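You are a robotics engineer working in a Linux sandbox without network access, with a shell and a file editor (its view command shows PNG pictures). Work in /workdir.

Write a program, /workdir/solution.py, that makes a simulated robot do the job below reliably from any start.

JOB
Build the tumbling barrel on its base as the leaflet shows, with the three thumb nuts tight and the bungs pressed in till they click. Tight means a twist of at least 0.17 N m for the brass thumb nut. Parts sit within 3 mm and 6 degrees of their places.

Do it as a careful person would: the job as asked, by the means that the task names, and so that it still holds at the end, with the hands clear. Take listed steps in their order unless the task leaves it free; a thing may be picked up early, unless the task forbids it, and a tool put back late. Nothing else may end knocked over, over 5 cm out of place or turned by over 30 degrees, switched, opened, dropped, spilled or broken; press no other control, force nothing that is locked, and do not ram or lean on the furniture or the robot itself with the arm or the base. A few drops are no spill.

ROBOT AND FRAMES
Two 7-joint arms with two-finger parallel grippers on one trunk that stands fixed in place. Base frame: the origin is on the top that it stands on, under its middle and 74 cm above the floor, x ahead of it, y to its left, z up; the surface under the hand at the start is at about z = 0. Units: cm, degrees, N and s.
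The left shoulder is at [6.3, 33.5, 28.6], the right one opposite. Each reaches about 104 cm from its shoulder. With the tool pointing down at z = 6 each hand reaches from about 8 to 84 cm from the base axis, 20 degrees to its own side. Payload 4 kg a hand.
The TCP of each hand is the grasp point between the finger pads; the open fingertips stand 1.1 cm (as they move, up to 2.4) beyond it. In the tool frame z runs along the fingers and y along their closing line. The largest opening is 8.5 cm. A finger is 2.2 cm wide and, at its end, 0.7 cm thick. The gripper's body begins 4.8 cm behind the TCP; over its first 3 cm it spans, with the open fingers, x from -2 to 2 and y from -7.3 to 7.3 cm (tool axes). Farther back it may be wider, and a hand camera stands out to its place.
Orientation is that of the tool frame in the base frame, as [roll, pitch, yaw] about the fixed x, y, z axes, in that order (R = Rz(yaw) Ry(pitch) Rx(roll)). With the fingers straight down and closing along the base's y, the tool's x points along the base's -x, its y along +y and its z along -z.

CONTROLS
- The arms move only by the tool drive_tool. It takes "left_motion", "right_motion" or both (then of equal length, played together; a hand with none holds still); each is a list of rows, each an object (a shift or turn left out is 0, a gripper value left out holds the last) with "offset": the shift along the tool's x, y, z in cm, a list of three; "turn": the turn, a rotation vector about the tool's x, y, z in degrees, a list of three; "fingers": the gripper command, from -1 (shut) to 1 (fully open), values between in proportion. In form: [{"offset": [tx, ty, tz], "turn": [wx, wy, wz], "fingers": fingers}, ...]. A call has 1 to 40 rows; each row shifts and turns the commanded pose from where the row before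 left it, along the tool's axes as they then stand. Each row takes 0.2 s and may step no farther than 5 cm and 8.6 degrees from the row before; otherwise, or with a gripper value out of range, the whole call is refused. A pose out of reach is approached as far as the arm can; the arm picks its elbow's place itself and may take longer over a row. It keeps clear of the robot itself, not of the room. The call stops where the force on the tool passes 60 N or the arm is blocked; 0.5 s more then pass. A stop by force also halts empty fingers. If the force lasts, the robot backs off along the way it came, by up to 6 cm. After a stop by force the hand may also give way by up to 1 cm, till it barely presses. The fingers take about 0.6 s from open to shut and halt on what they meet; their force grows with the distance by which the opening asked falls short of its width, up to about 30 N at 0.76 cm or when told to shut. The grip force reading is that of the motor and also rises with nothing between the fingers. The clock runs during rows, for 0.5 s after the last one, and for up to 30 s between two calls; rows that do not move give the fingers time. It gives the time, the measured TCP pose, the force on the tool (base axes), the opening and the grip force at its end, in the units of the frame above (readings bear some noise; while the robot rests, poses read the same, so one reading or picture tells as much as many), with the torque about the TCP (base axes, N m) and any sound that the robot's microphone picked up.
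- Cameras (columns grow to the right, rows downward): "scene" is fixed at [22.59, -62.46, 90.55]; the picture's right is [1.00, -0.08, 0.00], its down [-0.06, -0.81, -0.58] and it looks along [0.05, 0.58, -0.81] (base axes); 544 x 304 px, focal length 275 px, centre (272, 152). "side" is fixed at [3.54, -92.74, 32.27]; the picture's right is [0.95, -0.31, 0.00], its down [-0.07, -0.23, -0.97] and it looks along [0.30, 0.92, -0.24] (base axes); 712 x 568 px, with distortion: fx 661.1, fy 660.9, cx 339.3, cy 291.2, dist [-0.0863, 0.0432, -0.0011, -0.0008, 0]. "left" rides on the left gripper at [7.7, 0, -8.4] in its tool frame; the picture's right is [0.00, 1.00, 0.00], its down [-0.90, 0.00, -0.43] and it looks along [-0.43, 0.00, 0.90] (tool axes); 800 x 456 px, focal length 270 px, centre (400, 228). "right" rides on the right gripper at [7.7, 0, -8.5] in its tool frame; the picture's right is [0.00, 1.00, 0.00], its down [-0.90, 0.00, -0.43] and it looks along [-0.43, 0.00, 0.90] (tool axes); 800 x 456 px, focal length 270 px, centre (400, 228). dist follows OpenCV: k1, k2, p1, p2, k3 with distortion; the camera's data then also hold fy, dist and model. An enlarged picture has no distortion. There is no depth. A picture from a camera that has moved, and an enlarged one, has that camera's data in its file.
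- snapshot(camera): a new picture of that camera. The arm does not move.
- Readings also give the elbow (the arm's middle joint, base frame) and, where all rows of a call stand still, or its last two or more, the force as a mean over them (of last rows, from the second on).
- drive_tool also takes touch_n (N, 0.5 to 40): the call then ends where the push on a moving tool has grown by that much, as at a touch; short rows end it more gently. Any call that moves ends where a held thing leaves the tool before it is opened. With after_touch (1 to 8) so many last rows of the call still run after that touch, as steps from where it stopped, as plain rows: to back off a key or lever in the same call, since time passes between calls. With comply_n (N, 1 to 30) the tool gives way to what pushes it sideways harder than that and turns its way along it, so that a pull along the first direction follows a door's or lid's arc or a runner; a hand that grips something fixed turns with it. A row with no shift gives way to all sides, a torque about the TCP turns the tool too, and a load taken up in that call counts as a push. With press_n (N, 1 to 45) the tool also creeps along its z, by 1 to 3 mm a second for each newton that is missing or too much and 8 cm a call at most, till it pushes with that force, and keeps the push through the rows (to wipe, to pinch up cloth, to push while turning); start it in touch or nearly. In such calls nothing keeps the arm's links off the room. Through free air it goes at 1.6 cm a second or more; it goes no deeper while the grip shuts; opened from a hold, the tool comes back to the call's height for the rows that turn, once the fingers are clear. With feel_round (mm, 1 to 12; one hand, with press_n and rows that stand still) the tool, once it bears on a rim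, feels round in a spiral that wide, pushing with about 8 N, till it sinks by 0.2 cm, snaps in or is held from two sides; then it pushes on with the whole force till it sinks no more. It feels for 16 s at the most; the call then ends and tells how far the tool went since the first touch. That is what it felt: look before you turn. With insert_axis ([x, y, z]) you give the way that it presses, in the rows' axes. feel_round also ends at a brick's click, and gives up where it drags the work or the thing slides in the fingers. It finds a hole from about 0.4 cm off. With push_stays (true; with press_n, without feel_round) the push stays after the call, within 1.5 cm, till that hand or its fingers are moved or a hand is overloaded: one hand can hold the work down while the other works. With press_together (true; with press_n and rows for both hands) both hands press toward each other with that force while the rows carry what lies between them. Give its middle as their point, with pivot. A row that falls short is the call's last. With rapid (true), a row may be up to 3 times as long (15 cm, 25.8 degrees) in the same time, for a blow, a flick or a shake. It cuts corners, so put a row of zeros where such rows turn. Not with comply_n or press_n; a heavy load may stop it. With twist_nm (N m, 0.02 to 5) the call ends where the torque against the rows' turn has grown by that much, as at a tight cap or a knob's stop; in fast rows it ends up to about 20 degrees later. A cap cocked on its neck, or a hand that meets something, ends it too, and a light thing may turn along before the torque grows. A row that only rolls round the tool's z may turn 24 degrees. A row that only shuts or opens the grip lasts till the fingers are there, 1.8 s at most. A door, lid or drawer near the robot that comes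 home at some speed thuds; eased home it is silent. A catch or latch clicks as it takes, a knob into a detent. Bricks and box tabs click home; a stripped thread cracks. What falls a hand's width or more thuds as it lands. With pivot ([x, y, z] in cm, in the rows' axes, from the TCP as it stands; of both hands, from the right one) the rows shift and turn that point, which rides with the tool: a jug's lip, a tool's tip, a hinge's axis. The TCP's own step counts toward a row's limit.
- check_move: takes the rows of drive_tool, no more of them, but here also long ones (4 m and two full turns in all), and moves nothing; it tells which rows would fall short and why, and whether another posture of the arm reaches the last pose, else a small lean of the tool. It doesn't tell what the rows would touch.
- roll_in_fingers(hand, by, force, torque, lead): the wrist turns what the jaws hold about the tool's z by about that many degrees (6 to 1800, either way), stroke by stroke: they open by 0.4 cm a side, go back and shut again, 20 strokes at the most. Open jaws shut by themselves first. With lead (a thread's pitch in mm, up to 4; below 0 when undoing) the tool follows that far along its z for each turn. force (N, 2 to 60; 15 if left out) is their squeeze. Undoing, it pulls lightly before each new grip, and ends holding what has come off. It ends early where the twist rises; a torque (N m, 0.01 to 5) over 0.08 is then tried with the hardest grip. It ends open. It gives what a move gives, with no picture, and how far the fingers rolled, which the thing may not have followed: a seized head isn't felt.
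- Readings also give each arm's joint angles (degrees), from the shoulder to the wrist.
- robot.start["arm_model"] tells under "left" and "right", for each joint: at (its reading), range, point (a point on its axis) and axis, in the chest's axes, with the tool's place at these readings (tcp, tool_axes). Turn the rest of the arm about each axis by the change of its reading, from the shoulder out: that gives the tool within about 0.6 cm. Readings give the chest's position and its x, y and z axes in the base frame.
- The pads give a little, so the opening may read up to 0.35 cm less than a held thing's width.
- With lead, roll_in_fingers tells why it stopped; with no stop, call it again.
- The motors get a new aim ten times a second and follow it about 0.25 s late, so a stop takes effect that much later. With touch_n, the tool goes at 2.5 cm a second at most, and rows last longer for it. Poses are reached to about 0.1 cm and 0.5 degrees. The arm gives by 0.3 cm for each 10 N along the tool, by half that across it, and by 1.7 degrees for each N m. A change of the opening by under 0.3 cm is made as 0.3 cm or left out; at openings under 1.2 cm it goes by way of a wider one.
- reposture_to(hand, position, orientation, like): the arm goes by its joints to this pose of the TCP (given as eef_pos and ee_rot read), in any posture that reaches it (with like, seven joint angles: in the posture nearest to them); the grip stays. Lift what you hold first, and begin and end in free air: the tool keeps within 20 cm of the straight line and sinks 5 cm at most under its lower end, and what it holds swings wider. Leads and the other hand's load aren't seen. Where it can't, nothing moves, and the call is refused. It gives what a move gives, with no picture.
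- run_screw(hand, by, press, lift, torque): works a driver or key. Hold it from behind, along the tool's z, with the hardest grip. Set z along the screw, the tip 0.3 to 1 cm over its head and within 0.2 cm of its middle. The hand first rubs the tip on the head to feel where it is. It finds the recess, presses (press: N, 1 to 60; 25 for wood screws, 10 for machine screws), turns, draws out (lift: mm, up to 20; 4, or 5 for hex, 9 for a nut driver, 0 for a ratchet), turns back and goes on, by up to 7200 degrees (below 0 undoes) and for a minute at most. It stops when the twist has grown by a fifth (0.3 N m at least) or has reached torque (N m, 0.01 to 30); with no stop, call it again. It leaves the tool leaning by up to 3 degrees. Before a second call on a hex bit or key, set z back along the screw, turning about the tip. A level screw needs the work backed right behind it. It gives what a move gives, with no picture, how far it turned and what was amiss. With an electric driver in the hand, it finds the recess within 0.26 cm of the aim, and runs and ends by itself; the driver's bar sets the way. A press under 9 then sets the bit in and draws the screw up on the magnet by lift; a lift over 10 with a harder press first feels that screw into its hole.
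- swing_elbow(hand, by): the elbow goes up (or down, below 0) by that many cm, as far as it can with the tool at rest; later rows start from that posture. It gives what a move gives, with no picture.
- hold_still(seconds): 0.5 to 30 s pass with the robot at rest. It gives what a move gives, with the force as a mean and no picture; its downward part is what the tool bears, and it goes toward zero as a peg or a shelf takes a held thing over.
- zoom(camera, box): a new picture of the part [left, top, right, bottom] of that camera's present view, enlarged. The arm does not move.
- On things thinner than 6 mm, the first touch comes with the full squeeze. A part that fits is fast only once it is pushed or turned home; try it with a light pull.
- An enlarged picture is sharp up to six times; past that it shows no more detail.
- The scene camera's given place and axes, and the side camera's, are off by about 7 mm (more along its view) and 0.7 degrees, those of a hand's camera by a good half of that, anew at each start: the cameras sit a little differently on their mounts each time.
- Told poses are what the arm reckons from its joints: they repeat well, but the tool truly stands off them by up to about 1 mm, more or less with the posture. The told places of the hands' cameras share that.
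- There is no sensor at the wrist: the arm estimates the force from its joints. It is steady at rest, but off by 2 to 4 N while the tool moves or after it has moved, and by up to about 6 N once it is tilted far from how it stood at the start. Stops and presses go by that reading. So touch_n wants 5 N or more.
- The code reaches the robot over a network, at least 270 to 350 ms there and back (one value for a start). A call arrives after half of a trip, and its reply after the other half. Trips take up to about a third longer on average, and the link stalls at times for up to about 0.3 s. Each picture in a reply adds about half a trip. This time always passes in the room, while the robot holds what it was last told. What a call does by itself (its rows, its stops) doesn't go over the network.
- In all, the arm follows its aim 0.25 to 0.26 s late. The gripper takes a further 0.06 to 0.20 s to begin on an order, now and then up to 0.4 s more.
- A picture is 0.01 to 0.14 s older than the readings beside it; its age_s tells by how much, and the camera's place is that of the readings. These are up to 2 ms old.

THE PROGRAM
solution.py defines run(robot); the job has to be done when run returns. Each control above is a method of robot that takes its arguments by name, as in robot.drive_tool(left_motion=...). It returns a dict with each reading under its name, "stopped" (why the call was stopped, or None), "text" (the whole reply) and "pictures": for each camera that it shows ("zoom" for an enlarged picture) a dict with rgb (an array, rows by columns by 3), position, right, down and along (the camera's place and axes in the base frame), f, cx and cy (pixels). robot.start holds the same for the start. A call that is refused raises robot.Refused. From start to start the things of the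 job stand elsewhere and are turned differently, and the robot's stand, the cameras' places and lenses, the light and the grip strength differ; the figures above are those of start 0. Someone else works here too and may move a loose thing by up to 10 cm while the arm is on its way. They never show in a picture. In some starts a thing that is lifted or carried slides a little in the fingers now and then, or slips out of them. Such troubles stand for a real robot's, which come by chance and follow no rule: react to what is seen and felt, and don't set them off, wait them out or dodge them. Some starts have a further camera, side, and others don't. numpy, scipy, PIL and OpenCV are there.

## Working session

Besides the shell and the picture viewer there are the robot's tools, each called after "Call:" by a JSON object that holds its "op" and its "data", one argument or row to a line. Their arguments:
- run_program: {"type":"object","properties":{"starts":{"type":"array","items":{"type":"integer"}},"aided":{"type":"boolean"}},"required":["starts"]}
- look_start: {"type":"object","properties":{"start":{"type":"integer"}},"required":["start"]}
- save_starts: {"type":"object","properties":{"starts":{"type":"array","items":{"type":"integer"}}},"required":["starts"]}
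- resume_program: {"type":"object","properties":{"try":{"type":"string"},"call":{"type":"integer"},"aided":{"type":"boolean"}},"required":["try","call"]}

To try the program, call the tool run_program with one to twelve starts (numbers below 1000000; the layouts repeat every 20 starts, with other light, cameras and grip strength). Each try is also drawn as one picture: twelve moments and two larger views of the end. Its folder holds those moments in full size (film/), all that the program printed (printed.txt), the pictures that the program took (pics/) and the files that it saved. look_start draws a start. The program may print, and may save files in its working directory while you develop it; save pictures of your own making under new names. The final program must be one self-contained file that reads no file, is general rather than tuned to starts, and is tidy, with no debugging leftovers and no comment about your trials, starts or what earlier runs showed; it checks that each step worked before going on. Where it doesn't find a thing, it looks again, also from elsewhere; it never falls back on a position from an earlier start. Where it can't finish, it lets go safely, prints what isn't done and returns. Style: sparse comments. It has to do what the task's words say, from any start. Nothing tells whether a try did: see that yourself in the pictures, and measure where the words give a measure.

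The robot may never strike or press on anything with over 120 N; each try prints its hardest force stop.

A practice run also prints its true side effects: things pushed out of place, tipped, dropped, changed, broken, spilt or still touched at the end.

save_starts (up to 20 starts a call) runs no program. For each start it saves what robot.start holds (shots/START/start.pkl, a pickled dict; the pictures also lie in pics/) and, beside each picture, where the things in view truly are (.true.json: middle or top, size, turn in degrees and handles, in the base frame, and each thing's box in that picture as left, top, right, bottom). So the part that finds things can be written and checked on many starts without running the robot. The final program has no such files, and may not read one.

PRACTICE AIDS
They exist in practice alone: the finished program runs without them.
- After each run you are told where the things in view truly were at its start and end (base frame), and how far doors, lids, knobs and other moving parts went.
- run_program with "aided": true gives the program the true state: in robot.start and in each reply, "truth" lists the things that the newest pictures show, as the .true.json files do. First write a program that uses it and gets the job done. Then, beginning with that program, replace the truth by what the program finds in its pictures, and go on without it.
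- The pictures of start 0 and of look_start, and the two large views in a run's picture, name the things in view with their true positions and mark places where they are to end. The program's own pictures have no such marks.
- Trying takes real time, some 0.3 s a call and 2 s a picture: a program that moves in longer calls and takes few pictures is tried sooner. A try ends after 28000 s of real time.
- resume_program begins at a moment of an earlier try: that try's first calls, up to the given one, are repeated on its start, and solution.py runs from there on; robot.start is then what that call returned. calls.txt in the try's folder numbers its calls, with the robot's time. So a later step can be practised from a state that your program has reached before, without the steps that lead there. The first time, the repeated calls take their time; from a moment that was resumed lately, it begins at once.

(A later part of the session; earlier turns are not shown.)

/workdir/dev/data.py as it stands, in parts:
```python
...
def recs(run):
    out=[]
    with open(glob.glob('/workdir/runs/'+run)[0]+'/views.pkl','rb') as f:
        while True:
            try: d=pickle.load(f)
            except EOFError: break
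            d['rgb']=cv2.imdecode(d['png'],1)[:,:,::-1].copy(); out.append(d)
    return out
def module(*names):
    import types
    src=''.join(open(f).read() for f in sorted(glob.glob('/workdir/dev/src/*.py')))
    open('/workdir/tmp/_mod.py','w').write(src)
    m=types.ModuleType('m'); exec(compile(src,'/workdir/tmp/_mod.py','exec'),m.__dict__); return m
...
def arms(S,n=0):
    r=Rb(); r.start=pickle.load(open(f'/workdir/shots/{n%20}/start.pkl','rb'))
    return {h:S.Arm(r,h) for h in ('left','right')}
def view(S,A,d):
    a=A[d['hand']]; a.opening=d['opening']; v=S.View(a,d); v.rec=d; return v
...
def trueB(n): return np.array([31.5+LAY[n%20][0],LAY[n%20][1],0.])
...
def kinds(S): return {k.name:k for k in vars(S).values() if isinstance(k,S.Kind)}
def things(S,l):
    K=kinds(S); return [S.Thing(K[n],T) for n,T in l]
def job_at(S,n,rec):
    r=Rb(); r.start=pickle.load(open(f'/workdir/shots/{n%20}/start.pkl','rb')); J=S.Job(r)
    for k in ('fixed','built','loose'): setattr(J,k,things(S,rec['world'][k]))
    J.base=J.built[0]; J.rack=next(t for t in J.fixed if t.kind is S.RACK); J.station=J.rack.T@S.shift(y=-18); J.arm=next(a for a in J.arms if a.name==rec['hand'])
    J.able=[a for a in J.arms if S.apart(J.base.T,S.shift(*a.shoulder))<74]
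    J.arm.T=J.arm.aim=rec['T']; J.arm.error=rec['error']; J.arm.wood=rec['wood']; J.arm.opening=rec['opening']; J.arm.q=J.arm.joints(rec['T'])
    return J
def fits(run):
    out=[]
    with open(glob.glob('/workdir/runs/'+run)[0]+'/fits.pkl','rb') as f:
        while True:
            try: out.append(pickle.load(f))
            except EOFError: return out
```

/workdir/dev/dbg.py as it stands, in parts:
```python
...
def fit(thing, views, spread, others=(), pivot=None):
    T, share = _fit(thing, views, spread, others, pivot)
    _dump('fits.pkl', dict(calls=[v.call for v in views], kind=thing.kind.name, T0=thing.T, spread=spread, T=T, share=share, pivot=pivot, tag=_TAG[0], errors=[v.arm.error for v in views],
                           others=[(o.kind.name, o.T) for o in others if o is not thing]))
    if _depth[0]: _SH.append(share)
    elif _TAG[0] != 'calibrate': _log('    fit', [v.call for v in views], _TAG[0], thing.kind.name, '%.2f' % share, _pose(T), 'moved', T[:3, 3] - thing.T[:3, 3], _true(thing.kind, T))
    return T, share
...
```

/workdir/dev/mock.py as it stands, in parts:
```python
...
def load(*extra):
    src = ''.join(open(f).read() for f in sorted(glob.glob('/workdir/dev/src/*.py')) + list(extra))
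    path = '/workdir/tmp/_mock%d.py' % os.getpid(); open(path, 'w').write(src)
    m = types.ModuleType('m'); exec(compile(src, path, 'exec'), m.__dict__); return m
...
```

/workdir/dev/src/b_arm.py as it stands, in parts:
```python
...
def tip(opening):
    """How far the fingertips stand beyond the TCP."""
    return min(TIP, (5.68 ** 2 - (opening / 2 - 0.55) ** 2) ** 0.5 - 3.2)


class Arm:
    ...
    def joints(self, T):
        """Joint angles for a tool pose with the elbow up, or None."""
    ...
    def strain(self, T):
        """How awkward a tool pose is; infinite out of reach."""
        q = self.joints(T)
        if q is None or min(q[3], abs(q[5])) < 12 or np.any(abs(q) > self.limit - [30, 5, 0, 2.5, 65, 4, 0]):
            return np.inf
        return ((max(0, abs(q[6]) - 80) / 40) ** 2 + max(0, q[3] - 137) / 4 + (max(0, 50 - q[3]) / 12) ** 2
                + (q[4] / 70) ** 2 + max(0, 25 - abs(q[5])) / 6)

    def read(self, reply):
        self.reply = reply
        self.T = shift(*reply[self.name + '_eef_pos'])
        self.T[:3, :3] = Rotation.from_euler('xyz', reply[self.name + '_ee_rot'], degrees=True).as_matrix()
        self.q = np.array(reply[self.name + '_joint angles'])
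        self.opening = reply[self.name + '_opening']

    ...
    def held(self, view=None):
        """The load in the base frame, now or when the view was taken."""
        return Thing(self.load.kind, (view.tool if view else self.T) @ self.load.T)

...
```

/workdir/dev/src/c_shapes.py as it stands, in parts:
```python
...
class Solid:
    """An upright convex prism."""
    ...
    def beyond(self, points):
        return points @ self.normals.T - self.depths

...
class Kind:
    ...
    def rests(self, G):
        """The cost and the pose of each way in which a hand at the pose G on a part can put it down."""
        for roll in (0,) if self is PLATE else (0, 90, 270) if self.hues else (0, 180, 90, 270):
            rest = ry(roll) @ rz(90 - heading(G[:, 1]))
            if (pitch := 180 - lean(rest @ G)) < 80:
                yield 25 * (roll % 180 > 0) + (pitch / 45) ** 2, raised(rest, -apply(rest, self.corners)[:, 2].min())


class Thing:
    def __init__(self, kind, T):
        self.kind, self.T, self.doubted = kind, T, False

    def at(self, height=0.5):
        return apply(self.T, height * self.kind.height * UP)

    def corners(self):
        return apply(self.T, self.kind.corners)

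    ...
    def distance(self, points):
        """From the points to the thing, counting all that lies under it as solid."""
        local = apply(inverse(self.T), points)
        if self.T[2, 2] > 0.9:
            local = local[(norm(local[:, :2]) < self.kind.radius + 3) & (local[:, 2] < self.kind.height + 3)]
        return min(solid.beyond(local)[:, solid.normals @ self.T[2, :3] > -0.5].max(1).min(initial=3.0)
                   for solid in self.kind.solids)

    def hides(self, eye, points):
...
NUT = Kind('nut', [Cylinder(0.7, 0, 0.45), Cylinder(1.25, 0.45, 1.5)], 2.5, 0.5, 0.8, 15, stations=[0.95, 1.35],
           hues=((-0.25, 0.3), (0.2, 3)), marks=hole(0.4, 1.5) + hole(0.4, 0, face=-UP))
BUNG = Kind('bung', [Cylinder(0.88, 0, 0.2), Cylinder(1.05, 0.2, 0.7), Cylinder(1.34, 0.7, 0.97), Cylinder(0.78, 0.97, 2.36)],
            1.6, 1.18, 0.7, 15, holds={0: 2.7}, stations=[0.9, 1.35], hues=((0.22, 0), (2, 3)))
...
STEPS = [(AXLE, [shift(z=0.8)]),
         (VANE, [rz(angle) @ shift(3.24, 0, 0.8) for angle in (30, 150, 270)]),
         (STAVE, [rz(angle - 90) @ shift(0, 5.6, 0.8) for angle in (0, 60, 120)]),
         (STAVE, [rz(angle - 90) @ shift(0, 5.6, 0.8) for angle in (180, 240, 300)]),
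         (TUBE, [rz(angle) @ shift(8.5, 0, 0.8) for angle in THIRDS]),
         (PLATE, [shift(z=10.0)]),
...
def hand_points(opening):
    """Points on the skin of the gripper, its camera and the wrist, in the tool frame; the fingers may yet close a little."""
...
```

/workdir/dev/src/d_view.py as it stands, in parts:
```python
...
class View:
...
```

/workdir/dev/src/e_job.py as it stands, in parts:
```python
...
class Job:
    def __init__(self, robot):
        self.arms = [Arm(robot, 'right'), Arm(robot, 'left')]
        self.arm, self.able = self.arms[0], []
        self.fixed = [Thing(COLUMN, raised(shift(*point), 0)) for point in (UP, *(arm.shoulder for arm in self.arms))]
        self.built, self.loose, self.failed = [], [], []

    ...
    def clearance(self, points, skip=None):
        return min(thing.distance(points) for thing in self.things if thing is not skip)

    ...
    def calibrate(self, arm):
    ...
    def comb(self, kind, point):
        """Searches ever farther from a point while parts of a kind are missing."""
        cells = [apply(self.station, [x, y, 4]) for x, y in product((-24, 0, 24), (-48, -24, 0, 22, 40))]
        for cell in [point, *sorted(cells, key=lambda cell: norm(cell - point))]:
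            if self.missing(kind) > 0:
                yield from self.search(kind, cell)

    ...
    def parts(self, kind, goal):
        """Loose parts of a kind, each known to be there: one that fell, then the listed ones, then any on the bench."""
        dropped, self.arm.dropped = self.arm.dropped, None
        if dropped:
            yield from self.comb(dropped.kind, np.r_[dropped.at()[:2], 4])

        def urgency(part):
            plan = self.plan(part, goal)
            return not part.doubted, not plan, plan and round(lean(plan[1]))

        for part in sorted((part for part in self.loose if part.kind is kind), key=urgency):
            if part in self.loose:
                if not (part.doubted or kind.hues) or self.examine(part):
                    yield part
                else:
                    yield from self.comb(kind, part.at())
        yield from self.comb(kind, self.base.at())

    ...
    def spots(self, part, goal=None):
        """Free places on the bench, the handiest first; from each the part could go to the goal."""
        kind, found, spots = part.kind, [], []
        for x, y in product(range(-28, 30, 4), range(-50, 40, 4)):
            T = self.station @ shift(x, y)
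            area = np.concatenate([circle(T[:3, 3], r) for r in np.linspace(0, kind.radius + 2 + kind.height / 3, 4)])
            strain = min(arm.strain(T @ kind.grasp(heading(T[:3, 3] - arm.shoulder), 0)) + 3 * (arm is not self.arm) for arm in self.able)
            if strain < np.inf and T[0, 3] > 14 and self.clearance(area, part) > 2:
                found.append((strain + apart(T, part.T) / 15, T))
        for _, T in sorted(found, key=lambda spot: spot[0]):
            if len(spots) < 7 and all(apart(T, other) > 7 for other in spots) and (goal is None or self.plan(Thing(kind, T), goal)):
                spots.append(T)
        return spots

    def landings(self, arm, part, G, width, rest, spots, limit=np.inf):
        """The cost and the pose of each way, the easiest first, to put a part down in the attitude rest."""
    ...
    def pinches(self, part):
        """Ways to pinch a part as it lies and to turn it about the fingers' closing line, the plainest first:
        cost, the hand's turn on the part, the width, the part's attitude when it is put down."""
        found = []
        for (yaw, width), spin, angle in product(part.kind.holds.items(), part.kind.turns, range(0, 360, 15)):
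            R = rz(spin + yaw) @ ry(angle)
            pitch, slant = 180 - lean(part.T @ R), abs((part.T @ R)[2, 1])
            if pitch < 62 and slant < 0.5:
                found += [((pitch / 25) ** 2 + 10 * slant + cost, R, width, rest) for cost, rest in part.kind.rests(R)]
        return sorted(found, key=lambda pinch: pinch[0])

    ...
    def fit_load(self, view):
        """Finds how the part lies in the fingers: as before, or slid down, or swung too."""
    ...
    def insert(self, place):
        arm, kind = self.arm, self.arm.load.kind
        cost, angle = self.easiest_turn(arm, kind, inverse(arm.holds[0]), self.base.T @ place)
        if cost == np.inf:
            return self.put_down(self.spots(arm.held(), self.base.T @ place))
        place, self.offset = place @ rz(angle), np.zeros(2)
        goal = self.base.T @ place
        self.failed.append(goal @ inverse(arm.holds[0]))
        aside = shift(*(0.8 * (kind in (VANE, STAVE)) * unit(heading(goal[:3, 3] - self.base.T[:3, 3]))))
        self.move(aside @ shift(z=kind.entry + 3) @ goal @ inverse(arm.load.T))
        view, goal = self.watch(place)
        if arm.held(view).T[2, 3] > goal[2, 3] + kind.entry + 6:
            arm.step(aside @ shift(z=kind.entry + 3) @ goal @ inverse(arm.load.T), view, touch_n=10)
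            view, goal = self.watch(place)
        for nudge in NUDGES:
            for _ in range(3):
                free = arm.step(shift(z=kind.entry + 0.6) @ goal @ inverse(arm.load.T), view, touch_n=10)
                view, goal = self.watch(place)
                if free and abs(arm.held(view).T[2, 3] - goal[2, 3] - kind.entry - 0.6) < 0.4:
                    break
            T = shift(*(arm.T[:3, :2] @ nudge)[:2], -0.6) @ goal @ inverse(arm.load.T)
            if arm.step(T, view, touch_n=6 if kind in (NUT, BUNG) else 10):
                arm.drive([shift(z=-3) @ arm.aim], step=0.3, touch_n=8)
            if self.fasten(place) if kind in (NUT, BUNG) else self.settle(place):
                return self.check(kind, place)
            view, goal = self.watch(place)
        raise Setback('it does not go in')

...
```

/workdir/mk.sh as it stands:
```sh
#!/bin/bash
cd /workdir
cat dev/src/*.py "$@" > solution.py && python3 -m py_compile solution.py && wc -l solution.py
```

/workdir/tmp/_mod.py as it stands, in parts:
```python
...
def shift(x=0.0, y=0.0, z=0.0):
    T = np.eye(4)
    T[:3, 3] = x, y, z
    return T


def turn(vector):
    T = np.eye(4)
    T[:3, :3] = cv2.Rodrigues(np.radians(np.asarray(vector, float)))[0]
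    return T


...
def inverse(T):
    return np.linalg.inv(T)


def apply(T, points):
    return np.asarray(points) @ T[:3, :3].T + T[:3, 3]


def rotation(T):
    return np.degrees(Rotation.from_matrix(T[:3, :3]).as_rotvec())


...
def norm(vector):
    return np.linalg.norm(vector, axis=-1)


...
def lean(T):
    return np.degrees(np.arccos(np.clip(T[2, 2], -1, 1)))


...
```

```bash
        if kind is not PLATE:
            self.follow_base(view, [part])
        goal = part.T = self.base.T @ place
        tilt = kind.height / 8
        part.T, share = fit(part, [view], (0.2, 0.2, 0.05, tilt, tilt, 1), self.things, goal)
        self.rise()
        self.loose.append(part)
        if not (share > 0.5 and part.is_at(goal) or self.examine(part) and part.is_at(goal)):
            self.arm.dropped = None if part in self.loose else part
            raise Setback('it does not sit in its place')
        self.loose.remove(part)
        self.built.append(part)
        if kind is PLATE:
            self.base.T = raised(part.T @ inverse(place), 0)

    def mount(self, kind, place):
        self.failed, tries = [], 0
        for _ in range(24):
            try:
                tries = tries + 1 if self.arm.load else 0
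                if not self.arm.load:
                    self.fetch(kind, place)
                elif tries > 3 or self.arm.load.kind is not kind:
                    self.put_down(self.spots(self.arm.held()))
                else:
                    self.insert(place)
            except Setback as setback:
                print(f'{kind.name}: {setback}')
                with suppress(Setback):
                    self.rise()
            if self.filled(kind, place):
                return
        raise Trouble(f'a {kind.name} could not be mounted')

    def build(self):
        for reach in (40, 50, 34):
            try:
                self.survey(reach)
                break
            except Setback as setback:
                print(setback)
                self.built, self.able = [], []
        else:
            raise Trouble('the work is not to be found')
        for kind, places in STEPS:
            for place in places:
                self.mount(kind, place)

    def withdraw(self):
        if self.arm.load:
            with suppress(Setback):
                self.put_down(self.spots(self.arm.held()))
        if self.arm.load:
            with suppress(Setback):
                self.arm.drive([raised(self.arm.aim, 0)], step=0.5, touch_n=6)
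                self.let_go()
        with suppress(Setback):
            self.rise()
            self.park()


def run(robot):
    job = Job(robot)
    try:
        job.build()
        print('The barrel is built.')
    except (Trouble, robot.Refused) as trouble:
        undone = [kind.name for kind, places in STEPS for place in places if not job.filled(kind, place)]
        print(f'Stopped: {trouble}. Not mounted: {", ".join(undone)}.')
    job.withdraw()
E
python3 - <<'E'
s=open('/workdir/dev/dbg.py').read()
s=s.replace("'set_down', 'watch', 'insert', 'slide_in', 'screw_on', 'press_in',","'put_down', 'watch', 'insert', 'settle', 'fasten',")
s=s.replace("def _s(self, kind, points):\n    _log('> search', kind.name, np.array(points),","def _s(self, kind, points):\n    _log('> search', kind.name, points,")
s=s.replace("_log('  error', self.arm.error[:3, 3], rotation(self.arm.error), 'base', _pose(self.base.T), self.arm.wood, [a.name for a in self.able])","_log('  error', self.arm.error[:3, 3], rotation(self.arm.error), 'base', _pose(self.base.T), self.arm.wood, r)")
s=s.replace("error=arm.error, T=arm.T,","error=arm.error, T=arm.T, holds=list(arm.holds) if arm.load else None, load=(arm.load.kind.name, arm.load.T) if arm.load else None,")
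s=s.replace("_pose(T), 'moved', T[:3, 3] - guesses[0][0][:3, 3], _true(kind, T))","*([_pose(T), 'moved', T[:3, 3] - guesses[0][0][:3, 3], _true(kind, T)] if guesses else []))")
s=s.replace("opts = {k: v for k, v in kw.items() if k not in (","opts = {k: v for k, v in kw.items() if k not in ('insert_axis', ")
s=s.replace("extra or '')","extra or '', r.get('stopped') or '')")
open('/workdir/dev/dbg.py','w').write(s)
s=open('/workdir/dev/data.py').read()
s=s.replace("J.base=J.built[0]; J.rack=J.fixed[2];","J.base=J.built[0]; J.rack=next(t for t in J.fixed if t.kind is S.RACK);")
open('/workdir/dev/data.py','w').write(s)
s=open('/workdir/dev/mock.py').read()
s=s.replace("press_n=None, feel_round=None):","press_n=None, feel_round=None, insert_axis=None):")
s=s.replace("if press_n: p.snapped = 1;","if press_n and p.kind is not S.BUNG: return self.reply()\n                if press_n: p.snapped = 1;")
s=s.replace("        self.worst = []\n","        self.worst = []\n        self.start = dict(self.start); self.first = True\n")
open('/workdir/dev/mock.py','w').write(s)
E
grep -h "touch_n" runs/024_start57/log.txt | grep "as far" | head -3 | cut -c1-400; grep -h -m3 -B1 -A3 "touch" runs/026*/log.txt | cut -c1-300 | head
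```

```text
  #1 861 r drive 1  [36.53 -1.4  15.72] [-179.7   -0.1  120. ] F [-1.2 -1.4 -1.5] op 2.48 q [ 26  31 -30 100  18  54  58] 
  #2 863 r drive 5 {'touch_n': 6} [36.47 -1.44 14.97] [-179.7   -0.1  119.9] F [-4.2 -4.1  1.8] op 2.48 q [ 26  31 -29 101  18  53  57] 
  #3 864 r drive 1  [36.49 -1.36 15.75] [-179.9   -0.1  120. ] F [ 0.7 -1.2 -0.8] op 2.48 q [ 26  31 -30 100  18  54  58] 
  #4 865 r drive 1  [36.5  -1.2  15.73] [-180.    -0.1  120. ] F [ 1.7 -1.6 -0.2] op 2.48 q [ 26  31 -30 100  18  54  57] 
  #5 868 r drive 5 {'touch_n': 6} [36.54 -1.22 15.21] [-180.    -0.1  120. ] F [-2.2 -1.9  0.3] op 2.48 q [ 26  31 -29 100  18  53  57] ['stopped in row 5 (right hand): the force on the tool changed by as much as was asked; the commanded pose now l']
  #6 869 r drive 1  [36.5  -1.22 15.66] [-180.    -0.2  120. ] F [-0.4 -1.6 -1.1] op 2.48 q [ 26  31 -30 100  18  54  57] 
  #7 870 r drive 1  [36.5  -1.06 15.65] [-180.    -0.1  120. ] F [-0.5 -1.7 -1.1] op 2.48 q [ 26  31 -30 100  18  54  57] 
  #8 872 r drive 5 {'touch_n': 6} [36.51 -1.07 15.2 ] [-180.    -0.1  120. ] F [-0.4 -0.9  0.8] op 2.48 q [ 26  31 -29 100  18  53  57] ['stopped in row 5 (right hand): the force on the tool changed by as much as was asked; the commanded pose now l']
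  #9 873 r drive 1  [36.5  -1.06 15.71] [-180.    -0.2  120. ] F [ 0.2 -0.9 -1.6] op 2.48 q [ 26  31 -30 100  18  54  57] 
  #10 874 r drive 1  [36.5  -0.91 15.7 ] [-180.    -0.1  120. ] F [ 0.7 -1.3 -1.1] op 2.48 q [ 26  31 -30 100  18  54  57] 
```

```bash
cd /workdir && cat > dev/ed.py <<'E'
def sub(path, pairs):
    s=open('/workdir/'+path).read()
    for a,b in pairs:
        assert s.count(a)==1,(path,a,s.count(a))
        s=s.replace(a,b)
    open('/workdir/'+path,'w').write(s)
E
python3 - <<'E'
import sys; sys.path.insert(0,'dev')
from ed import sub
sub('dev/src/e_job.py',[
("self.built, self.loose, self.failed = [], [], []","self.built, self.loose, self.failed, self.offset = [], [], [], np.zeros(2)"),
("""            yield from self.comb(dropped.kind, np.r_[dropped.at()[:2], 4])
""","""            yield from (part for part in self.comb(dropped.kind, np.r_[dropped.at()[:2], 4]) if part.kind is kind)
"""),
("""        if cost == np.inf:
            return self.put_down""","""        if cost == np.inf or abs(arm.opening - kind.width) > 0.3 or kind in (NUT, BUNG) and lean(arm.load.T) < 170:
            return self.put_down"""),
])
sub('dev/mock.py',[("        self.start = dict(self.start); self.first = True\n","        self.start = dict(self.start, pictures={h: dict(self.start['pictures'][h], rgb=self.rng.normal(99, 1, (456, 800, 3))) for h in self.A})\n")])
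E
cat > dev/f4.py <<'E'
import sys; sys.path.insert(0,'/workdir/dev')
from data import *
import json
from PIL import Image
S=module()
for n in (57,58,59,60,62,63,67,68):
    A=arms(S,n); R=recs(f'024_start{n}')
    for h in A:
        C=[d for d in R if d['hand']==h and d['tag']=='calibrate']
        if not C: continue
        old=[d['error'] for d in R if d['hand']==h and d['call']>C[-1]['call']]
        p=json.load(open(f'runs/024_start{n}/pics/000_{h}.json')); p['rgb']=np.array(Image.open(f'runs/024_start{n}/pics/000_{h}.png').convert('RGB'))
        a=A[h]; a.first_view=S.View(a,p); vs=[view(S,A,d) for d in C]; W=C[0]['world']; base=things(S,W['built'])[0]
        ok=S.calibrate(a,vs,base,things(S,W['fixed']+W['loose']))
        T,s=S.fit(S.Thing(S.PADS,a.first_view.tool),[a.first_view],(1,1,1,.1,.1,1),pivot=a.first_view.tool); d=S.inverse(a.first_view.tool)@T
        print(n,h,ok,a.error[:3,3],S.rotation(a.error),'old',*([old[0][:3,3],S.rotation(old[0])] if old else []),'base',base.T[:2,3]-trueB(n)[:2],'pads',d[:3,3],S.rotation(d)[2].round(2),round(s,2))
E
python3 dev/f4.py
```

```text
57 left True [ 0.1  -0.13  0.43] [-0.1  -0.11 -0.25] old [ 0.04 -0.14  0.44] [-0.12 -0.01 -0.23] base [ 0.07 -0.02] pads [-0.01  0.    0.02] 0.02 0.86
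57 right True [0.12 0.06 0.01] [-0.26 -0.27  0.28] old [0.07 0.07 0.03] [-0.22 -0.16  0.33] base [-0.02 -0.03] pads [ 0.01  0.   -0.01] 0.06 0.9
58 left True [ 0.02 -0.08 -0.15] [-0.28 -0.06  0.56] old [ 0.32  0.04 -0.22] [-0.13 -0.55  0.18] base [-0.04 -0.12] pads [ 0.08  0.01 -0.09] -0.03 0.89
58 right True [0.23 0.17 0.04] [-0.19 -0.31 -0.09] old base [-0.04 -0.03] pads [-0.    0.    0.01] 0.08 0.9
59 left True [ 0.35 -0.16 -0.64] [ 0.09  0.36 -0.86] old [ 0.39 -0.19 -0.63] [-0.01  0.25 -0.89] base [-0.08 -0.04] pads [ 0.05  0.   -0.06] -0.21 0.87
59 right True [0.17 0.4  0.16] [-0.11 -0.1   0.13] old [0.16 0.38 0.15] [-0.13 -0.08  0.07] base [ 0.03 -0.01] pads [ 0.01 -0.   -0.  ] -0.04 0.84
60 left True [-0.33  0.12  0.75] [-0.31 -0.13  0.18] old [-0.3   0.13  0.75] [-0.28 -0.2   0.17] base [0.01 0.04] pads [ 0.01  0.   -0.  ] 0.09 0.92
60 right True [-0.01 -0.05 -0.23] [-0.23 -0.21  0.07] old [-0.04 -0.09 -0.21] [-0.28 -0.17  0.06] base [0.04 0.08] pads [ 0.02  0.   -0.02] 0.04 0.87
62 right True [-0.45 -0.23 -0.49] [-0.44 -0.15 -0.18] old [-0.41 -0.23 -0.46] [-0.44 -0.21 -0.13] base [-0.08 -0.01] pads [ 0.02  0.   -0.01] 0.0 0.93
63 left True [0.03 0.11 0.74] [-0.14  0.01  0.08] old [-0.05 -0.01  0.76] [-0.36  0.15  0.09] base [0.07 0.05] pads [-0.04 -0.    0.05] 0.0 0.89
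63 right True [ 0.03 -0.21 -0.72] [ 0.24 -0.53 -0.2 ] old [ 0.11 -0.39 -0.63] [-0.02 -0.6  -0.39] base [0.05 0.05] pads [-0.02  0.01  0.02] -0.07 0.79
67 left True [-0.23  0.02 -0.44] [-0.14  0.   -0.15] old [-0.36  0.01 -0.41] [-0.16  0.23  0.04] base [0.05 0.03] pads [ 0.03  0.   -0.04] 0.08 0.91
67 right True [-0.43 -0.13 -0.03] [-0.03  0.02 -0.28] old [-0.36 -0.11 -0.03] [ 0.01 -0.11 -0.26] base [-0.02 -0.  ] pads [ 0.  0. -0.] -0.07 0.9
68 left True [-0.09 -0.2   0.5 ] [-0.03  0.21 -0.43] old [-0.08 -0.26  0.5 ] [-0.13  0.2  -0.46] base [-0.02  0.02] pads [-0.01  0.    0.01] 0.01 0.89
68 right True [ 0.34 -0.14 -0.61] [-0.41  0.26  0.29] old [ 0.35 -0.15 -0.59] [-0.44  0.24  0.23] base [0.01 0.05] pads [ 0.03 -0.   -0.03] 0.16 0.91
```

```bash
cd /workdir && cat > dev/f5.py <<'E'
import sys; sys.path.insert(0,'/workdir/dev')
from data import *
S=module(); K=kinds(S)
for n in map(int,sys.argv[1:]):
    R=recs(f'024_start{n}'); F=fits(f'024_start{n}'); first={}
    for f in F:
        if f['tag']=='watch' and f['kind'] not in('base','rod'): first.setdefault(f['calls'][0],f)
    prev=None; errs=[]
    for d in R:
        if d['tag']=='watch' and d['call'] in first:
            f=first[d['call']]; J=job_at(S,n,d); a=J.arm; kind=K[f['kind']]
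            if n==58 and a.name=='left': a.error=S.shift(.02,-.08,-.15)@S.turn([-.28,-.06,.56])
            v=S.View(a,d)
            if prev!='watch': holds=[S.inverse(v.tool)@f['T0']]; load=S.Thing(kind,holds[0])
            a.holds,a.load=holds,load; J.fit_load(v); c=a.held(v).at()
            t=min((t for t in d['truth'] if kind.name in t['name']),key=lambda t:S.norm(np.array(t['centre'])-c),default=None)
            if t and S.norm(np.array(t['centre'])-c)<4:
                e=c-t['centre']; errs.append(e)
                if S.norm(e)>.3 or len(holds)>1: print(n,d['call'],kind.name,'z %.1f'%c[2],'err',e,'holds',len(holds),'slid',(v.tool@load.T)[:3,3]-(v.tool@holds[0])[:3,3],t['tilt'])
        prev=d['tag']
    print(n,len(errs),np.std(errs,0),np.mean(errs,0))
E
export OMP_NUM_THREADS=1; (python3 dev/f5.py 58 60 63 > tmp/o1.txt 2>&1 & python3 dev/f5.py 59 57 68 > tmp/o2.txt 2>&1; wait); cat tmp/o1.txt tmp/o2.txt | cut -c1-150 | head -90
```

```text
58 139 vane z 23.2 err [-0.01 -0.16 -0.17] holds 2 slid [-0.05 -0.05 -0.29] 180
58 141 vane z 10.0 err [-0.03 -0.09 -0.16] holds 2 slid [-0.06 -0.05 -0.28] 180
58 143 vane z 7.6 err [-0.03 -0.09 -0.14] holds 2 slid [-0.04 -0.05 -0.27] 180
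58 145 vane z 5.6 err [-0.03 -0.13 -0.13] holds 2 slid [-0.05 -0.04 -0.28] 179
58 16 [0.03 0.05 0.05] [-0.03 -0.11 -0.12]
60 135 stave z 9.8 err [-0.01  0.11 -0.03] holds 2 slid [-0.01 -0.08 -0.33] 1
60 137 stave z 7.8 err [ 0.03  0.17 -0.08] holds 2 slid [-0.01 -0.1  -0.33] 0
60 139 stave z 5.8 err [-0.    0.17  0.01] holds 2 slid [-0.01 -0.07 -0.32] 0
60 20 [0.04 0.08 0.04] [ 0.03  0.06 -0.05]
63 52 [0.07 0.08 0.05] [ 0.11 -0.03 -0.06]
59 115 vane z 23.7 err [-0.07 -0.01 -0.27] holds 2 slid [ 0.08  0.07 -0.13] 2
59 117 vane z 10.0 err [-0.1  -0.02 -0.14] holds 2 slid [ 0.08  0.06 -0.11] 0
59 119 vane z 7.7 err [-0.16  0.04 -0.16] holds 2 slid [ 0.05  0.1  -0.12] 1
59 121 vane z 5.6 err [-0.1   0.03 -0.14] holds 2 slid [ 0.07  0.08 -0.12] 1
59 233 stave z 6.0 err [ 0.1   0.12 -1.9 ] holds 2 slid [ 0.03  0.01 -1.9 ] 0
59 235 stave z 5.8 err [0.07 0.1  0.01] holds 2 slid [-0.01 -0.02  0.02] 0
59 96 [0.07 0.07 0.2 ] [-0.03 -0.02 -0.07]
57 301 tube z 5.7 err [ 0.06  0.07 -0.07] holds 2 slid [ 0.14 -0.05  0.01] 0
57 57 [0.06 0.07 0.05] [ 0.08 -0.02 -0.02]
68 57 [0.06 0.07 0.06] [ 0.   -0.06 -0.03]
```

```bash
cd /workdir && export OMP_NUM_THREADS=1; (timeout 560 python3 dev/mock.py 2 > tmp/o1.txt 2>&1 & timeout 560 python3 dev/mock.py 3 stave plate nut > tmp/o2.txt 2>&1; wait); tail -n 12 tmp/o1.txt tmp/o2.txt | cut -c1-250
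```

```text
==> tmp/o1.txt <==
[ WARN:0@0.652] global loadsave.cpp:1617 imencodeWithMetadata Unsupported depth image for selected encoder is fallbacked to CV_8U.
The barrel is built.
2 clock 991 real 148 []

==> tmp/o2.txt <==
[ WARN:0@0.753] global loadsave.cpp:1617 imencodeWithMetadata Unsupported depth image for selected encoder is fallbacked to CV_8U.
stave: it slipped out of the fingers
Stopped: no stave is within reach. Not mounted: stave, tube, tube, tube, plate, nut, nut, nut, bung, bung, bung.
3 clock 274 real 63 []
```

```bash
cd /workdir && grep -v '^  #' runs/mock_3/log.txt | awk '/DROPPED/{f=1} f' | cut -c1-190 | grep -v "watch\|fit \[" | head -40;  grep -v '^  #' runs/mock_2/log.txt | grep "take\|restage\|put_down" | grep '^>' | cut -c1-150
```

```text
DROPPED stave [ 14.03 -15.58   0.4 ] [1.   0.08 0.  ]
!!! insert Setback it slipped out of the fingers
> search stave [40.31 -2.61  4.  ] cpu 28
    best [120, 122, 124, 126] search stave 0.32 [0.21 0.32 0.22 0.24 0.1  0.21 0.16 0.11] [34.38 12.62  8.87] yaw -3.1 lean 93.3 moved [ 4.26 17.25 -2.46] ERR [ 0.83 -0.37  2.98] tilt 0
> search stave [31.51 -9.99  4.06] cpu 31
    best [128, 130, 132, 134] search stave 0.69 [0.69 0.69 0.69 0.69 0.3  0.32 0.25 0.15] [ 19.   -15.16   0.37] yaw -85.3 lean 90.0 moved [0.1  0.12 0.14] ERR [-0.01  0.01 -0.04] tilt 90
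> examine stave [ 19.   -15.16   0.37] yaw -85.3 lean 90.0 cpu 36
    best [136, 138] examine stave 0.58 [0.58 0.58] [ 19.03 -15.13   0.45] yaw -85.1 lean 89.5 moved [0.03 0.03 0.08] ERR [0.02 0.02 0.09] tilt 90
  -> examine True cpu 37
> restage stave [ 19.03 -15.13   0.45] yaw -85.1 lean 89.5 [37.1  -9.95  0.8 ] yaw -90.0 lean 0.0 cpu 37
  -> restage False cpu 38
> take stave [37.51  8.01  0.65] yaw -90.0 lean 0.1 left [ 0.    0.   10.93] yaw 0.0 lean 180.0  cpu 38
> insert [5.6 0.  0.8] yaw -90.0 lean 0.0 cpu 39
> settle [5.6 0.  0.8] yaw -90.0 lean 0.0 cpu 41
> check stave [5.6 0.  0.8] yaw -90.0 lean 0.0 cpu 42
    best [157] check base 0.81 [0.81 0.81] [31.5  -9.95  0.01] yaw -0.2 lean 0.0 moved [ 0.   -0.02  0.01] 
===== mount stave [2.8  4.85 0.8 ] yaw -30.0 lean 0.0 cpu 43
> take stave [33.51  8.01  0.64] yaw -90.0 lean 0.1 left [ 0.    0.   10.93] yaw 0.0 lean 180.0  cpu 43
> insert [2.8  4.85 0.8 ] yaw -30.0 lean 0.0 cpu 44
> settle [2.8  4.85 0.8 ] yaw -30.0 lean 0.0 cpu 46
> check stave [2.8  4.85 0.8 ] yaw -30.0 lean 0.0 cpu 47
    best [177] check base 0.82 [0.82 0.83] [31.46 -9.97  0.  ] yaw -0.1 lean 0.0 moved [ 0.02 -0.01  0.  ] 
===== mount stave [-2.8   4.85  0.8 ] yaw 30.0 lean 0.0 cpu 47
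> take stave [29.51  8.01  0.64] yaw -90.0 lean 0.1 left [ 0.    0.   10.93] yaw 0.0 lean 180.0  cpu 47
> insert [-2.8   4.85  0.8 ] yaw 30.0 lean 0.0 cpu 48
> settle [-2.8   4.85  0.8 ] yaw 30.0 lean 0.0 cpu 51
> check stave [-2.8   4.85  0.8 ] yaw 30.0 lean 0.0 cpu 52
    best [197] check base 0.79 [0.79 0.79] [ 31.45 -10.03   0.  ] yaw -0.2 lean 0.0 moved [0.02 0.01 0.  ] 
===== mount stave [-5.6  0.   0.8] yaw 90.0 lean 0.0 cpu 52
> take stave [25.51  8.    0.63] yaw -90.0 lean 0.1 left [-0.   -0.   10.93] yaw 180.0 lean 180.0  cpu 53
> insert [-5.6  0.   0.8] yaw 90.0 lean 0.0 cpu 54
> settle [-5.6  0.   0.8] yaw 90.0 lean 0.0 cpu 57
> check stave [-5.6  0.   0.8] yaw 90.0 lean 0.0 cpu 57
    best [217] check base 0.83 [0.83 0.83] [31.5  -9.95  0.01] yaw 0.1 lean 0.0 moved [-0.   -0.02  0.01] 
===== mount stave [-2.8  -4.85  0.8 ] yaw 150.0 lean 0.0 cpu 58
> take stave [21.51  8.    0.63] yaw -90.0 lean 0.1 left [ 0.    0.   10.93] yaw 0.0 lean 180.0  cpu 58
> insert [-2.8  -4.85  0.8 ] yaw 150.0 lean 0.0 cpu 59
> settle [-2.8  -4.85  0.8 ] yaw 150.0 lean 0.0 cpu 61
> check stave [-2.8  -4.85  0.8 ] yaw 150.0 lean 0.0 cpu 62
    best [237] check base 0.64 [0.64 0.65] [ 31.56 -10.04   0.01] yaw -0.3 lean 0.0 moved [-0.01  0.    0.01] 
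> take axle [ 39.   -37.5    0.62] yaw 90.0 lean 0.0 right [ 0.    0.   10.93] yaw -60.0 lean 180.0  cpu 7
> take vane [ 21.5  -37.51   0.62] yaw 90.0 lean 0.0 right [-0.71 -0.    8.5 ] yaw 180.0 lean 150.0  cpu 12
> take vane [ 26.   -37.5    0.62] yaw 90.0 lean 0.0 right [-0.37 -0.    8.55] yaw 180.0 lean 165.0  cpu 16
> take vane [ 30.5  -37.5    0.62] yaw 90.0 lean 0.0 right [-0.25 -0.    8.53] yaw 180.0 lean 170.0  cpu 20
> take stave [ 21.51 -47.01   0.62] yaw -90.0 lean 0.0 right [ 0.25  0.   11.03] yaw -0.0 lean 170.0  cpu 24
> take stave [ 41.51 -46.99   0.63] yaw -90.0 lean 0.0 right [ 0.    0.   10.93] yaw 0.0 lean 180.0  cpu 28
> take stave [ 37.51 -47.     0.62] yaw -90.0 lean 0.0 right [ 0.    0.   10.93] yaw 0.0 lean 180.0  cpu 31
> take stave [ 33.51 -47.     0.62] yaw -90.0 lean 0.0 right [-0.   -0.   10.93] yaw 180.0 lean 180.0  cpu 35
> take stave [ 29.51 -47.     0.62] yaw -90.0 lean 0.0 right [-0.   -0.   10.93] yaw 180.0 lean 180.0  cpu 40
> take stave [ 25.51 -47.     0.62] yaw -90.0 lean 0.0 right [ 0.    0.   10.93] yaw 0.0 lean 180.0  cpu 44
> take tube [ 24.5  -30.6    0.62] yaw 0.0 lean 0.0 right [0.37 0.   7.75] yaw -0.0 lean 165.0  cpu 48
> take tube [ 38.5  -30.6    0.62] yaw 0.0 lean 0.0 right [0.   0.   7.63] yaw -60.0 lean 180.0  cpu 52
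> take tube [ 31.5  -30.6    0.62] yaw 0.0 lean 0.0 right [0.   0.   7.63] yaw 0.0 lean 180.0  cpu 56
> take plate [ 10.8  -92.5    0.03] yaw 8.1 lean 0.0 right [ 0.   -0.    4.11] yaw -120.0 lean 180.0  cpu 63
> take nut [ 29.7  -89.5    0.05] yaw 101.8 lean 0.0 right [ 0.   -0.    2.93] yaw -90.0 lean 180.0  cpu 72
> take nut [  9.7  -71.3    0.05] yaw 68.7 lean 0.0 right [0.   0.   2.93] yaw -75.0 lean 180.0  cpu 80
> restage nut [  37.09 -108.39    0.03] yaw -25.7 lean 0.0 [ 38.86 -69.24  11.6 ] yaw -29.8 lean 0.0 cpu 86
> take nut [  37.09 -108.39    0.03] yaw -25.7 lean 0.0 right [-0.51  0.51  2.65] yaw -45.0 lean 150.0   cpu 88
> put_down  cpu 89
> take nut [ 31.52 -91.02   0.05] yaw 100.2 lean 0.0 right [-0.   -0.    2.93] yaw 120.0 lean 180.0  cpu 95
> restage bung [ 45.99 -91.99   0.04] yaw -62.2 lean 0.0 [ 31.48 -61.42  10.9 ] yaw 90.2 lean 0.0 cpu 103
> take bung [ 45.99 -91.99   0.04] yaw -62.2 lean 0.0 right [-0.18 -0.32  2.7 ] yaw 60.0 lean 165.0   cpu 104
> put_down  cpu 105
> take bung [ 31.54 -91.01   0.05] yaw 58.9 lean 0.0 right [ 0.   -0.    3.61] yaw -120.0 lean 180.0  cpu 110
> restage bung [ 32.99 -98.99   0.04] yaw -134.0 lean 0.0 [ 28.38 -66.82  10.9 ] yaw -149.8 lean 0.0 cpu 119
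> take bung [ 32.99 -98.99   0.04] yaw -134.0 lean 0.0 right [-0.18 -0.32  2.7 ] yaw 60.0 lean 165.0   cpu 120
> put_down  cpu 121
> take bung [ 31.55 -95.01   0.05] yaw 28.9 lean 0.0 right [ 0.   -0.    3.61] yaw -165.0 lean 180.0  cpu 126
> restage bung [  51.49 -106.98    0.03] yaw -66.7 lean 0.0 [ 34.61 -66.8   10.9 ] yaw -29.8 lean 0.0 cpu 136
> take bung [  51.49 -106.98    0.03] yaw -66.7 lean 0.0 right [-0.97  0.26  2.43] yaw 165.0 lean 135.0   cpu 138
> put_down  cpu 139
> take bung [ 31.54 -87.     0.05] yaw 75.1 lean 0.0 right [0.   0.   3.61] yaw -60.0 lean 180.0  cpu 145
```

```bash
cd /workdir && cat > dev/p2.py <<'E'
import sys; sys.path.insert(0,'/workdir/dev')
from data import *
S=module(); R={d['call']:d for d in recs('mock_3')}
J=job_at(S,3,R[139]); part=[p for p in J.loose if p.kind is S.STAVE and S.lean(p.T)>50][0]; k=part.kind
print(part.T); goal=J.base.T@S.STEPS[2][1][0]
sp=J.spots(part,goal); print(np.array([s[:2,3] for s in sp]))
for cost,Rr,w,rest in J.pinches(part)[:14]:
    for arm in J.able:
        F=part.T@S.shift(z=5)@Rr; T=S.shift(z=abs(F[2,2])+.8*abs(F[2,0])-.33)@F@S.shift(z=1-S.tip(w)); P=S.apply(T,S.hand_points(w+1.1))
        print('%.1f'%cost,w,arm.name,'lean %.0f'%S.lean(T),'low %.2f'%P[:,2].min(),'strain %.1f %.1f'%(arm.strain(T),arm.strain(S.shift(z=12)@T)),'clear %.2f %.2f'%(J.clearance(P,part),part.distance(P)),None if arm.joints(T) is None else arm.joints(T).round(), len(list(J.landings(arm,part,S.inverse(part.T)@T,w,rest,sp))))
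E
python3 dev/p2.py
```

```text
[[  0.09   0.01  -1.    19.03]
 [ -1.     0.01  -0.09 -15.13]
 [  0.01   1.     0.01   0.45]
 [  0.     0.     0.     1.  ]]
[[ 55.5   24.01]
 [ 15.53 -56.  ]
 [ 55.53 -55.99]]
3.2 6.7 right lean 165 low 0.10 strain inf inf clear 2.47 -0.75 [ 90.  37.  -0. 158. 136.  21. 138.] 0
3.2 6.7 left lean 165 low 0.10 strain 0.8 0.5 clear 2.47 -0.75 [  90.   47.    0.   98.   24.   39. -114.] 0
3.2 6.7 right lean 165 low 0.10 strain inf inf clear 3.00 -0.75 [ 90.  37.  -0. 158. 136.  21. -42.] 5
3.2 6.7 left lean 165 low 0.10 strain 0.1 0.1 clear 3.00 -0.75 [90. 47.  0. 98. 24. 39. 66.] 2
3.3 6.7 right lean 164 low 0.10 strain inf 0.0 clear -0.26 -0.74 [ 48.  34.  -0. 144. -37.  17.  -6.] 5
3.3 6.7 left lean 164 low 0.10 strain 0.1 0.1 clear -0.26 -0.74 [ 71.  48.   0.  95. -23.  43. -58.] 2
3.3 6.7 right lean 164 low 0.10 strain inf 2.9 clear 1.78 -0.74 [ 48.  34.  -0. 144. -37.  17. 174.] 0
3.3 6.7 left lean 164 low 0.10 strain 1.2 0.8 clear 1.78 -0.74 [ 71.  48.   0.  95. -23.  43. 122.] 0
3.3 6.7 right lean 151 low 0.11 strain inf inf clear 3.00 -0.73 [115.  46.  -0. 157. 111.  29. 134.] 10
3.3 6.7 left lean 151 low 0.11 strain 2.2 1.4 clear 3.00 -0.73 [  99.   51.    0.   95.   40.   48. -135.] 5
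3.3 6.7 right lean 151 low 0.11 strain inf inf clear 3.00 -0.73 [115.  46.  -0. 157. 111.  29. -46.] 8
3.3 6.7 left lean 151 low 0.11 strain 0.3 0.2 clear 3.00 -0.73 [99. 51.  0. 95. 40. 48. 45.] 4
3.4 6.7 right lean 149 low 0.11 strain 0.2 0.1 clear -0.09 -0.73 [ 38.  42.  -0. 133. -29.  35.  -6.] 8
3.4 6.7 left lean 149 low 0.11 strain 0.3 0.2 clear -0.09 -0.73 [ 63.  53.   0.  90. -35.  55. -42.] 4
3.4 6.7 right lean 149 low 0.11 strain 5.7 4.1 clear 0.56 -0.73 [ 38.  42.  -0. 133. -29.  35. 174.] 10
3.4 6.7 left lean 149 low 0.11 strain 2.3 1.7 clear 0.56 -0.73 [ 63.  53.   0.  90. -35.  55. 138.] 5
4.3 6.7 right lean 136 low 0.13 strain inf inf clear 3.00 -0.71 [132.  56.  -0. 150.  82.  34. 143.] 14
4.3 6.7 left lean 136 low 0.13 strain 3.3 2.4 clear 3.00 -0.71 [ 106.   58.    0.   90.   49.   61. -147.] 6
4.3 6.7 right lean 136 low 0.13 strain inf inf clear 3.00 -0.71 [132.  56.  -0. 150.  82.  34. -37.] 13
4.3 6.7 left lean 136 low 0.13 strain 0.5 0.4 clear 3.00 -0.71 [106.  58.   0.  90.  49.  61.  33.] 6
4.4 6.7 right lean 134 low 0.13 strain 0.1 0.1 clear -0.83 -0.72 [ 33.  51.  -0. 122. -25.  51.  -5.] 13
4.4 6.7 left lean 134 low 0.13 strain 0.4 0.3 clear -0.83 -0.72 [ 57.  61.   0.  82. -43.  69. -34.] 6
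4.4 6.7 right lean 134 low 0.13 strain inf 4.8 clear 0.08 -0.72 [ 33.  51.  -0. 122. -25.  51. 175.] 14
4.4 6.7 left lean 134 low 0.13 strain 3.1 2.4 clear 0.08 -0.72 [ 57.  61.   0.  82. -43.  69. 146.] 6
6.2 6.7 right lean 121 low -2.75 strain 1.6 inf clear 3.00 -0.80 [141.  66.  -0. 140.  60.  43. -26.] 18
6.2 6.7 left lean 121 low -2.75 strain 0.6 0.6 clear 3.00 -0.80 [111.  67.   0.  83.  54.  75.  27.] 6
6.2 6.7 right lean 121 low 0.04 strain 5.0 inf clear 3.00 -0.80 [141.  66.  -0. 140.  60.  43. 154.] 18
6.2 6.7 left lean 121 low 0.04 strain 4.0 3.2 clear 3.00 -0.80 [ 111.   67.    0.   83.   54.   75. -153.] 5
```

```bash
cd /workdir && python3 - <<'E'
import sys; sys.path.insert(0,'dev')
from ed import sub
sub('dev/src/c_shapes.py',[
("""        local = apply(inverse(self.T), points)
        if self.T[2, 2] > 0.9:
            local = local[(norm(local[:, :2]) < self.kind.radius + 3) & (local[:, 2] < self.kind.height + 3)]
        return min(solid.beyond(local)[:, solid.normals @ self.T[2, :3] > -0.5].max(1).min(initial=3.0)
                   for solid in self.kind.solids)
""","""        (low, high), hulls = shadow(self.kind, tuple(self.T.ravel()))
        points = np.asarray(points)
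        points = points[np.all((points > low) & (points < high), 1)]
        return min((points @ normals.T - depths).max(1).min(initial=3.0) for normals, depths in hulls) if len(points) else 3.0
"""),
("""class Thing:
""","""@lru_cache(256)
def shadow(kind, pose):
    \"\"\"A box round a thing, and the planes that bound each of its solids together with the room under it.\"\"\"
    T, hulls = np.reshape(pose, (4, 4)), []
    for solid in kind.solids:
        normals = solid.normals @ T[:3, :3].T
        depths, upper = solid.depths + normals @ T[:3, 3], normals[:, 2] > 0.02
        rim = Solid(cv2.convexHull(np.float32(apply(T, solid.corners)[:, :2].round(2)))[:, 0], 0, 0)
        hulls.append((np.r_[normals[upper], rim.normals[:-2]], np.r_[depths[upper], rim.depths[:-2]]))
    corners = apply(T, kind.corners)
    return (corners.min(0) - [3, 3, np.inf], corners.max(0) + 3), hulls


class Thing:
"""),
])
sub('dev/src/e_job.py',[("kind.radius + 2 + kind.height / 3","kind.radius + 1.5 + kind.height / 5")])
E
python3 dev/p2.py | head -22
```

```text
[[  0.09   0.01  -1.    19.03]
 [ -1.     0.01  -0.09 -15.13]
 [  0.01   1.     0.01   0.45]
 [  0.     0.     0.     1.  ]]
[[ 55.5   20.01]
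 [ 55.5   28.01]
 [ 15.53 -56.  ]
 [ 35.53 -59.99]
 [ 55.52 -51.99]
 [ 51.53 -59.99]
 [ 59.53 -59.99]]
3.2 6.7 right lean 165 low 0.10 strain inf inf clear 2.47 0.48 [ 90.  37.  -0. 158. 136.  21. 138.] 0
3.2 6.7 left lean 165 low 0.10 strain 0.8 0.5 clear 2.47 0.48 [  90.   47.    0.   98.   24.   39. -114.] 0
3.2 6.7 right lean 165 low 0.10 strain inf inf clear 3.00 0.48 [ 90.  37.  -0. 158. 136.  21. -42.] 13
3.2 6.7 left lean 165 low 0.10 strain 0.1 0.1 clear 3.00 0.48 [90. 47.  0. 98. 24. 39. 66.] 4
3.3 6.7 right lean 164 low 0.10 strain inf 0.0 clear -0.26 0.48 [ 48.  34.  -0. 144. -37.  17.  -6.] 13
3.3 6.7 left lean 164 low 0.10 strain 0.1 0.1 clear -0.26 0.48 [ 71.  48.   0.  95. -23.  43. -58.] 4
3.3 6.7 right lean 164 low 0.10 strain inf 2.9 clear 1.79 0.48 [ 48.  34.  -0. 144. -37.  17. 174.] 0
3.3 6.7 left lean 164 low 0.10 strain 1.2 0.8 clear 1.79 0.48 [ 71.  48.   0.  95. -23.  43. 122.] 0
3.3 6.7 right lean 151 low 0.11 strain inf inf clear 3.00 0.48 [115.  46.  -0. 157. 111.  29. 134.] 22
3.3 6.7 left lean 151 low 0.11 strain 2.2 1.4 clear 3.00 0.48 [  99.   51.    0.   95.   40.   48. -135.] 7
3.3 6.7 right lean 151 low 0.11 strain inf inf clear 3.00 0.48 [115.  46.  -0. 157. 111.  29. -46.] 22
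```

```bash
cd /workdir && python3 - <<'E'
import sys; sys.path.insert(0,'dev')
from ed import sub
sub('dev/src/c_shapes.py',[("(pitch / 45) ** 2","(pitch / 38) ** 2")])
sub('dev/src/e_job.py',[("(pitch / 25) ** 2","(pitch / 29) ** 2")])
E
export OMP_NUM_THREADS=1; (timeout 560 python3 dev/mock.py 4 axle vane tube bung > tmp/o1.txt 2>&1 & timeout 560 python3 dev/mock.py 3 stave plate nut > tmp/o2.txt 2>&1; wait); tail -n 12 tmp/o1.txt tmp/o2.txt | cut -c1-250; ./mk.sh dev/dbg.py
```

```text
==> tmp/o1.txt <==
axle: it slipped out of the fingers
vane: it slipped out of the fingers
tube: it slipped out of the fingers
tube: the base was not where it had been
tube: the base was not where it had been
tube: the base was not where it had been
tube: the base was not where it had been
tube: the base was not where it had been
tube: the base was not where it had been
bung: it slipped out of the fingers
The barrel is built.
4 clock 1534 real 254 []

==> tmp/o2.txt <==
[ WARN:0@0.757] global loadsave.cpp:1617 imencodeWithMetadata Unsupported depth image for selected encoder is fallbacked to CV_8U.
stave: it slipped out of the fingers
tube: the base was not where it had been
plate: it slipped out of the fingers
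nut: it slipped out of the fingers
Stopped: no nut is within reach. Not mounted: nut, bung, bung, bung.
3 clock 838 real 139 []
1549 solution.py
```

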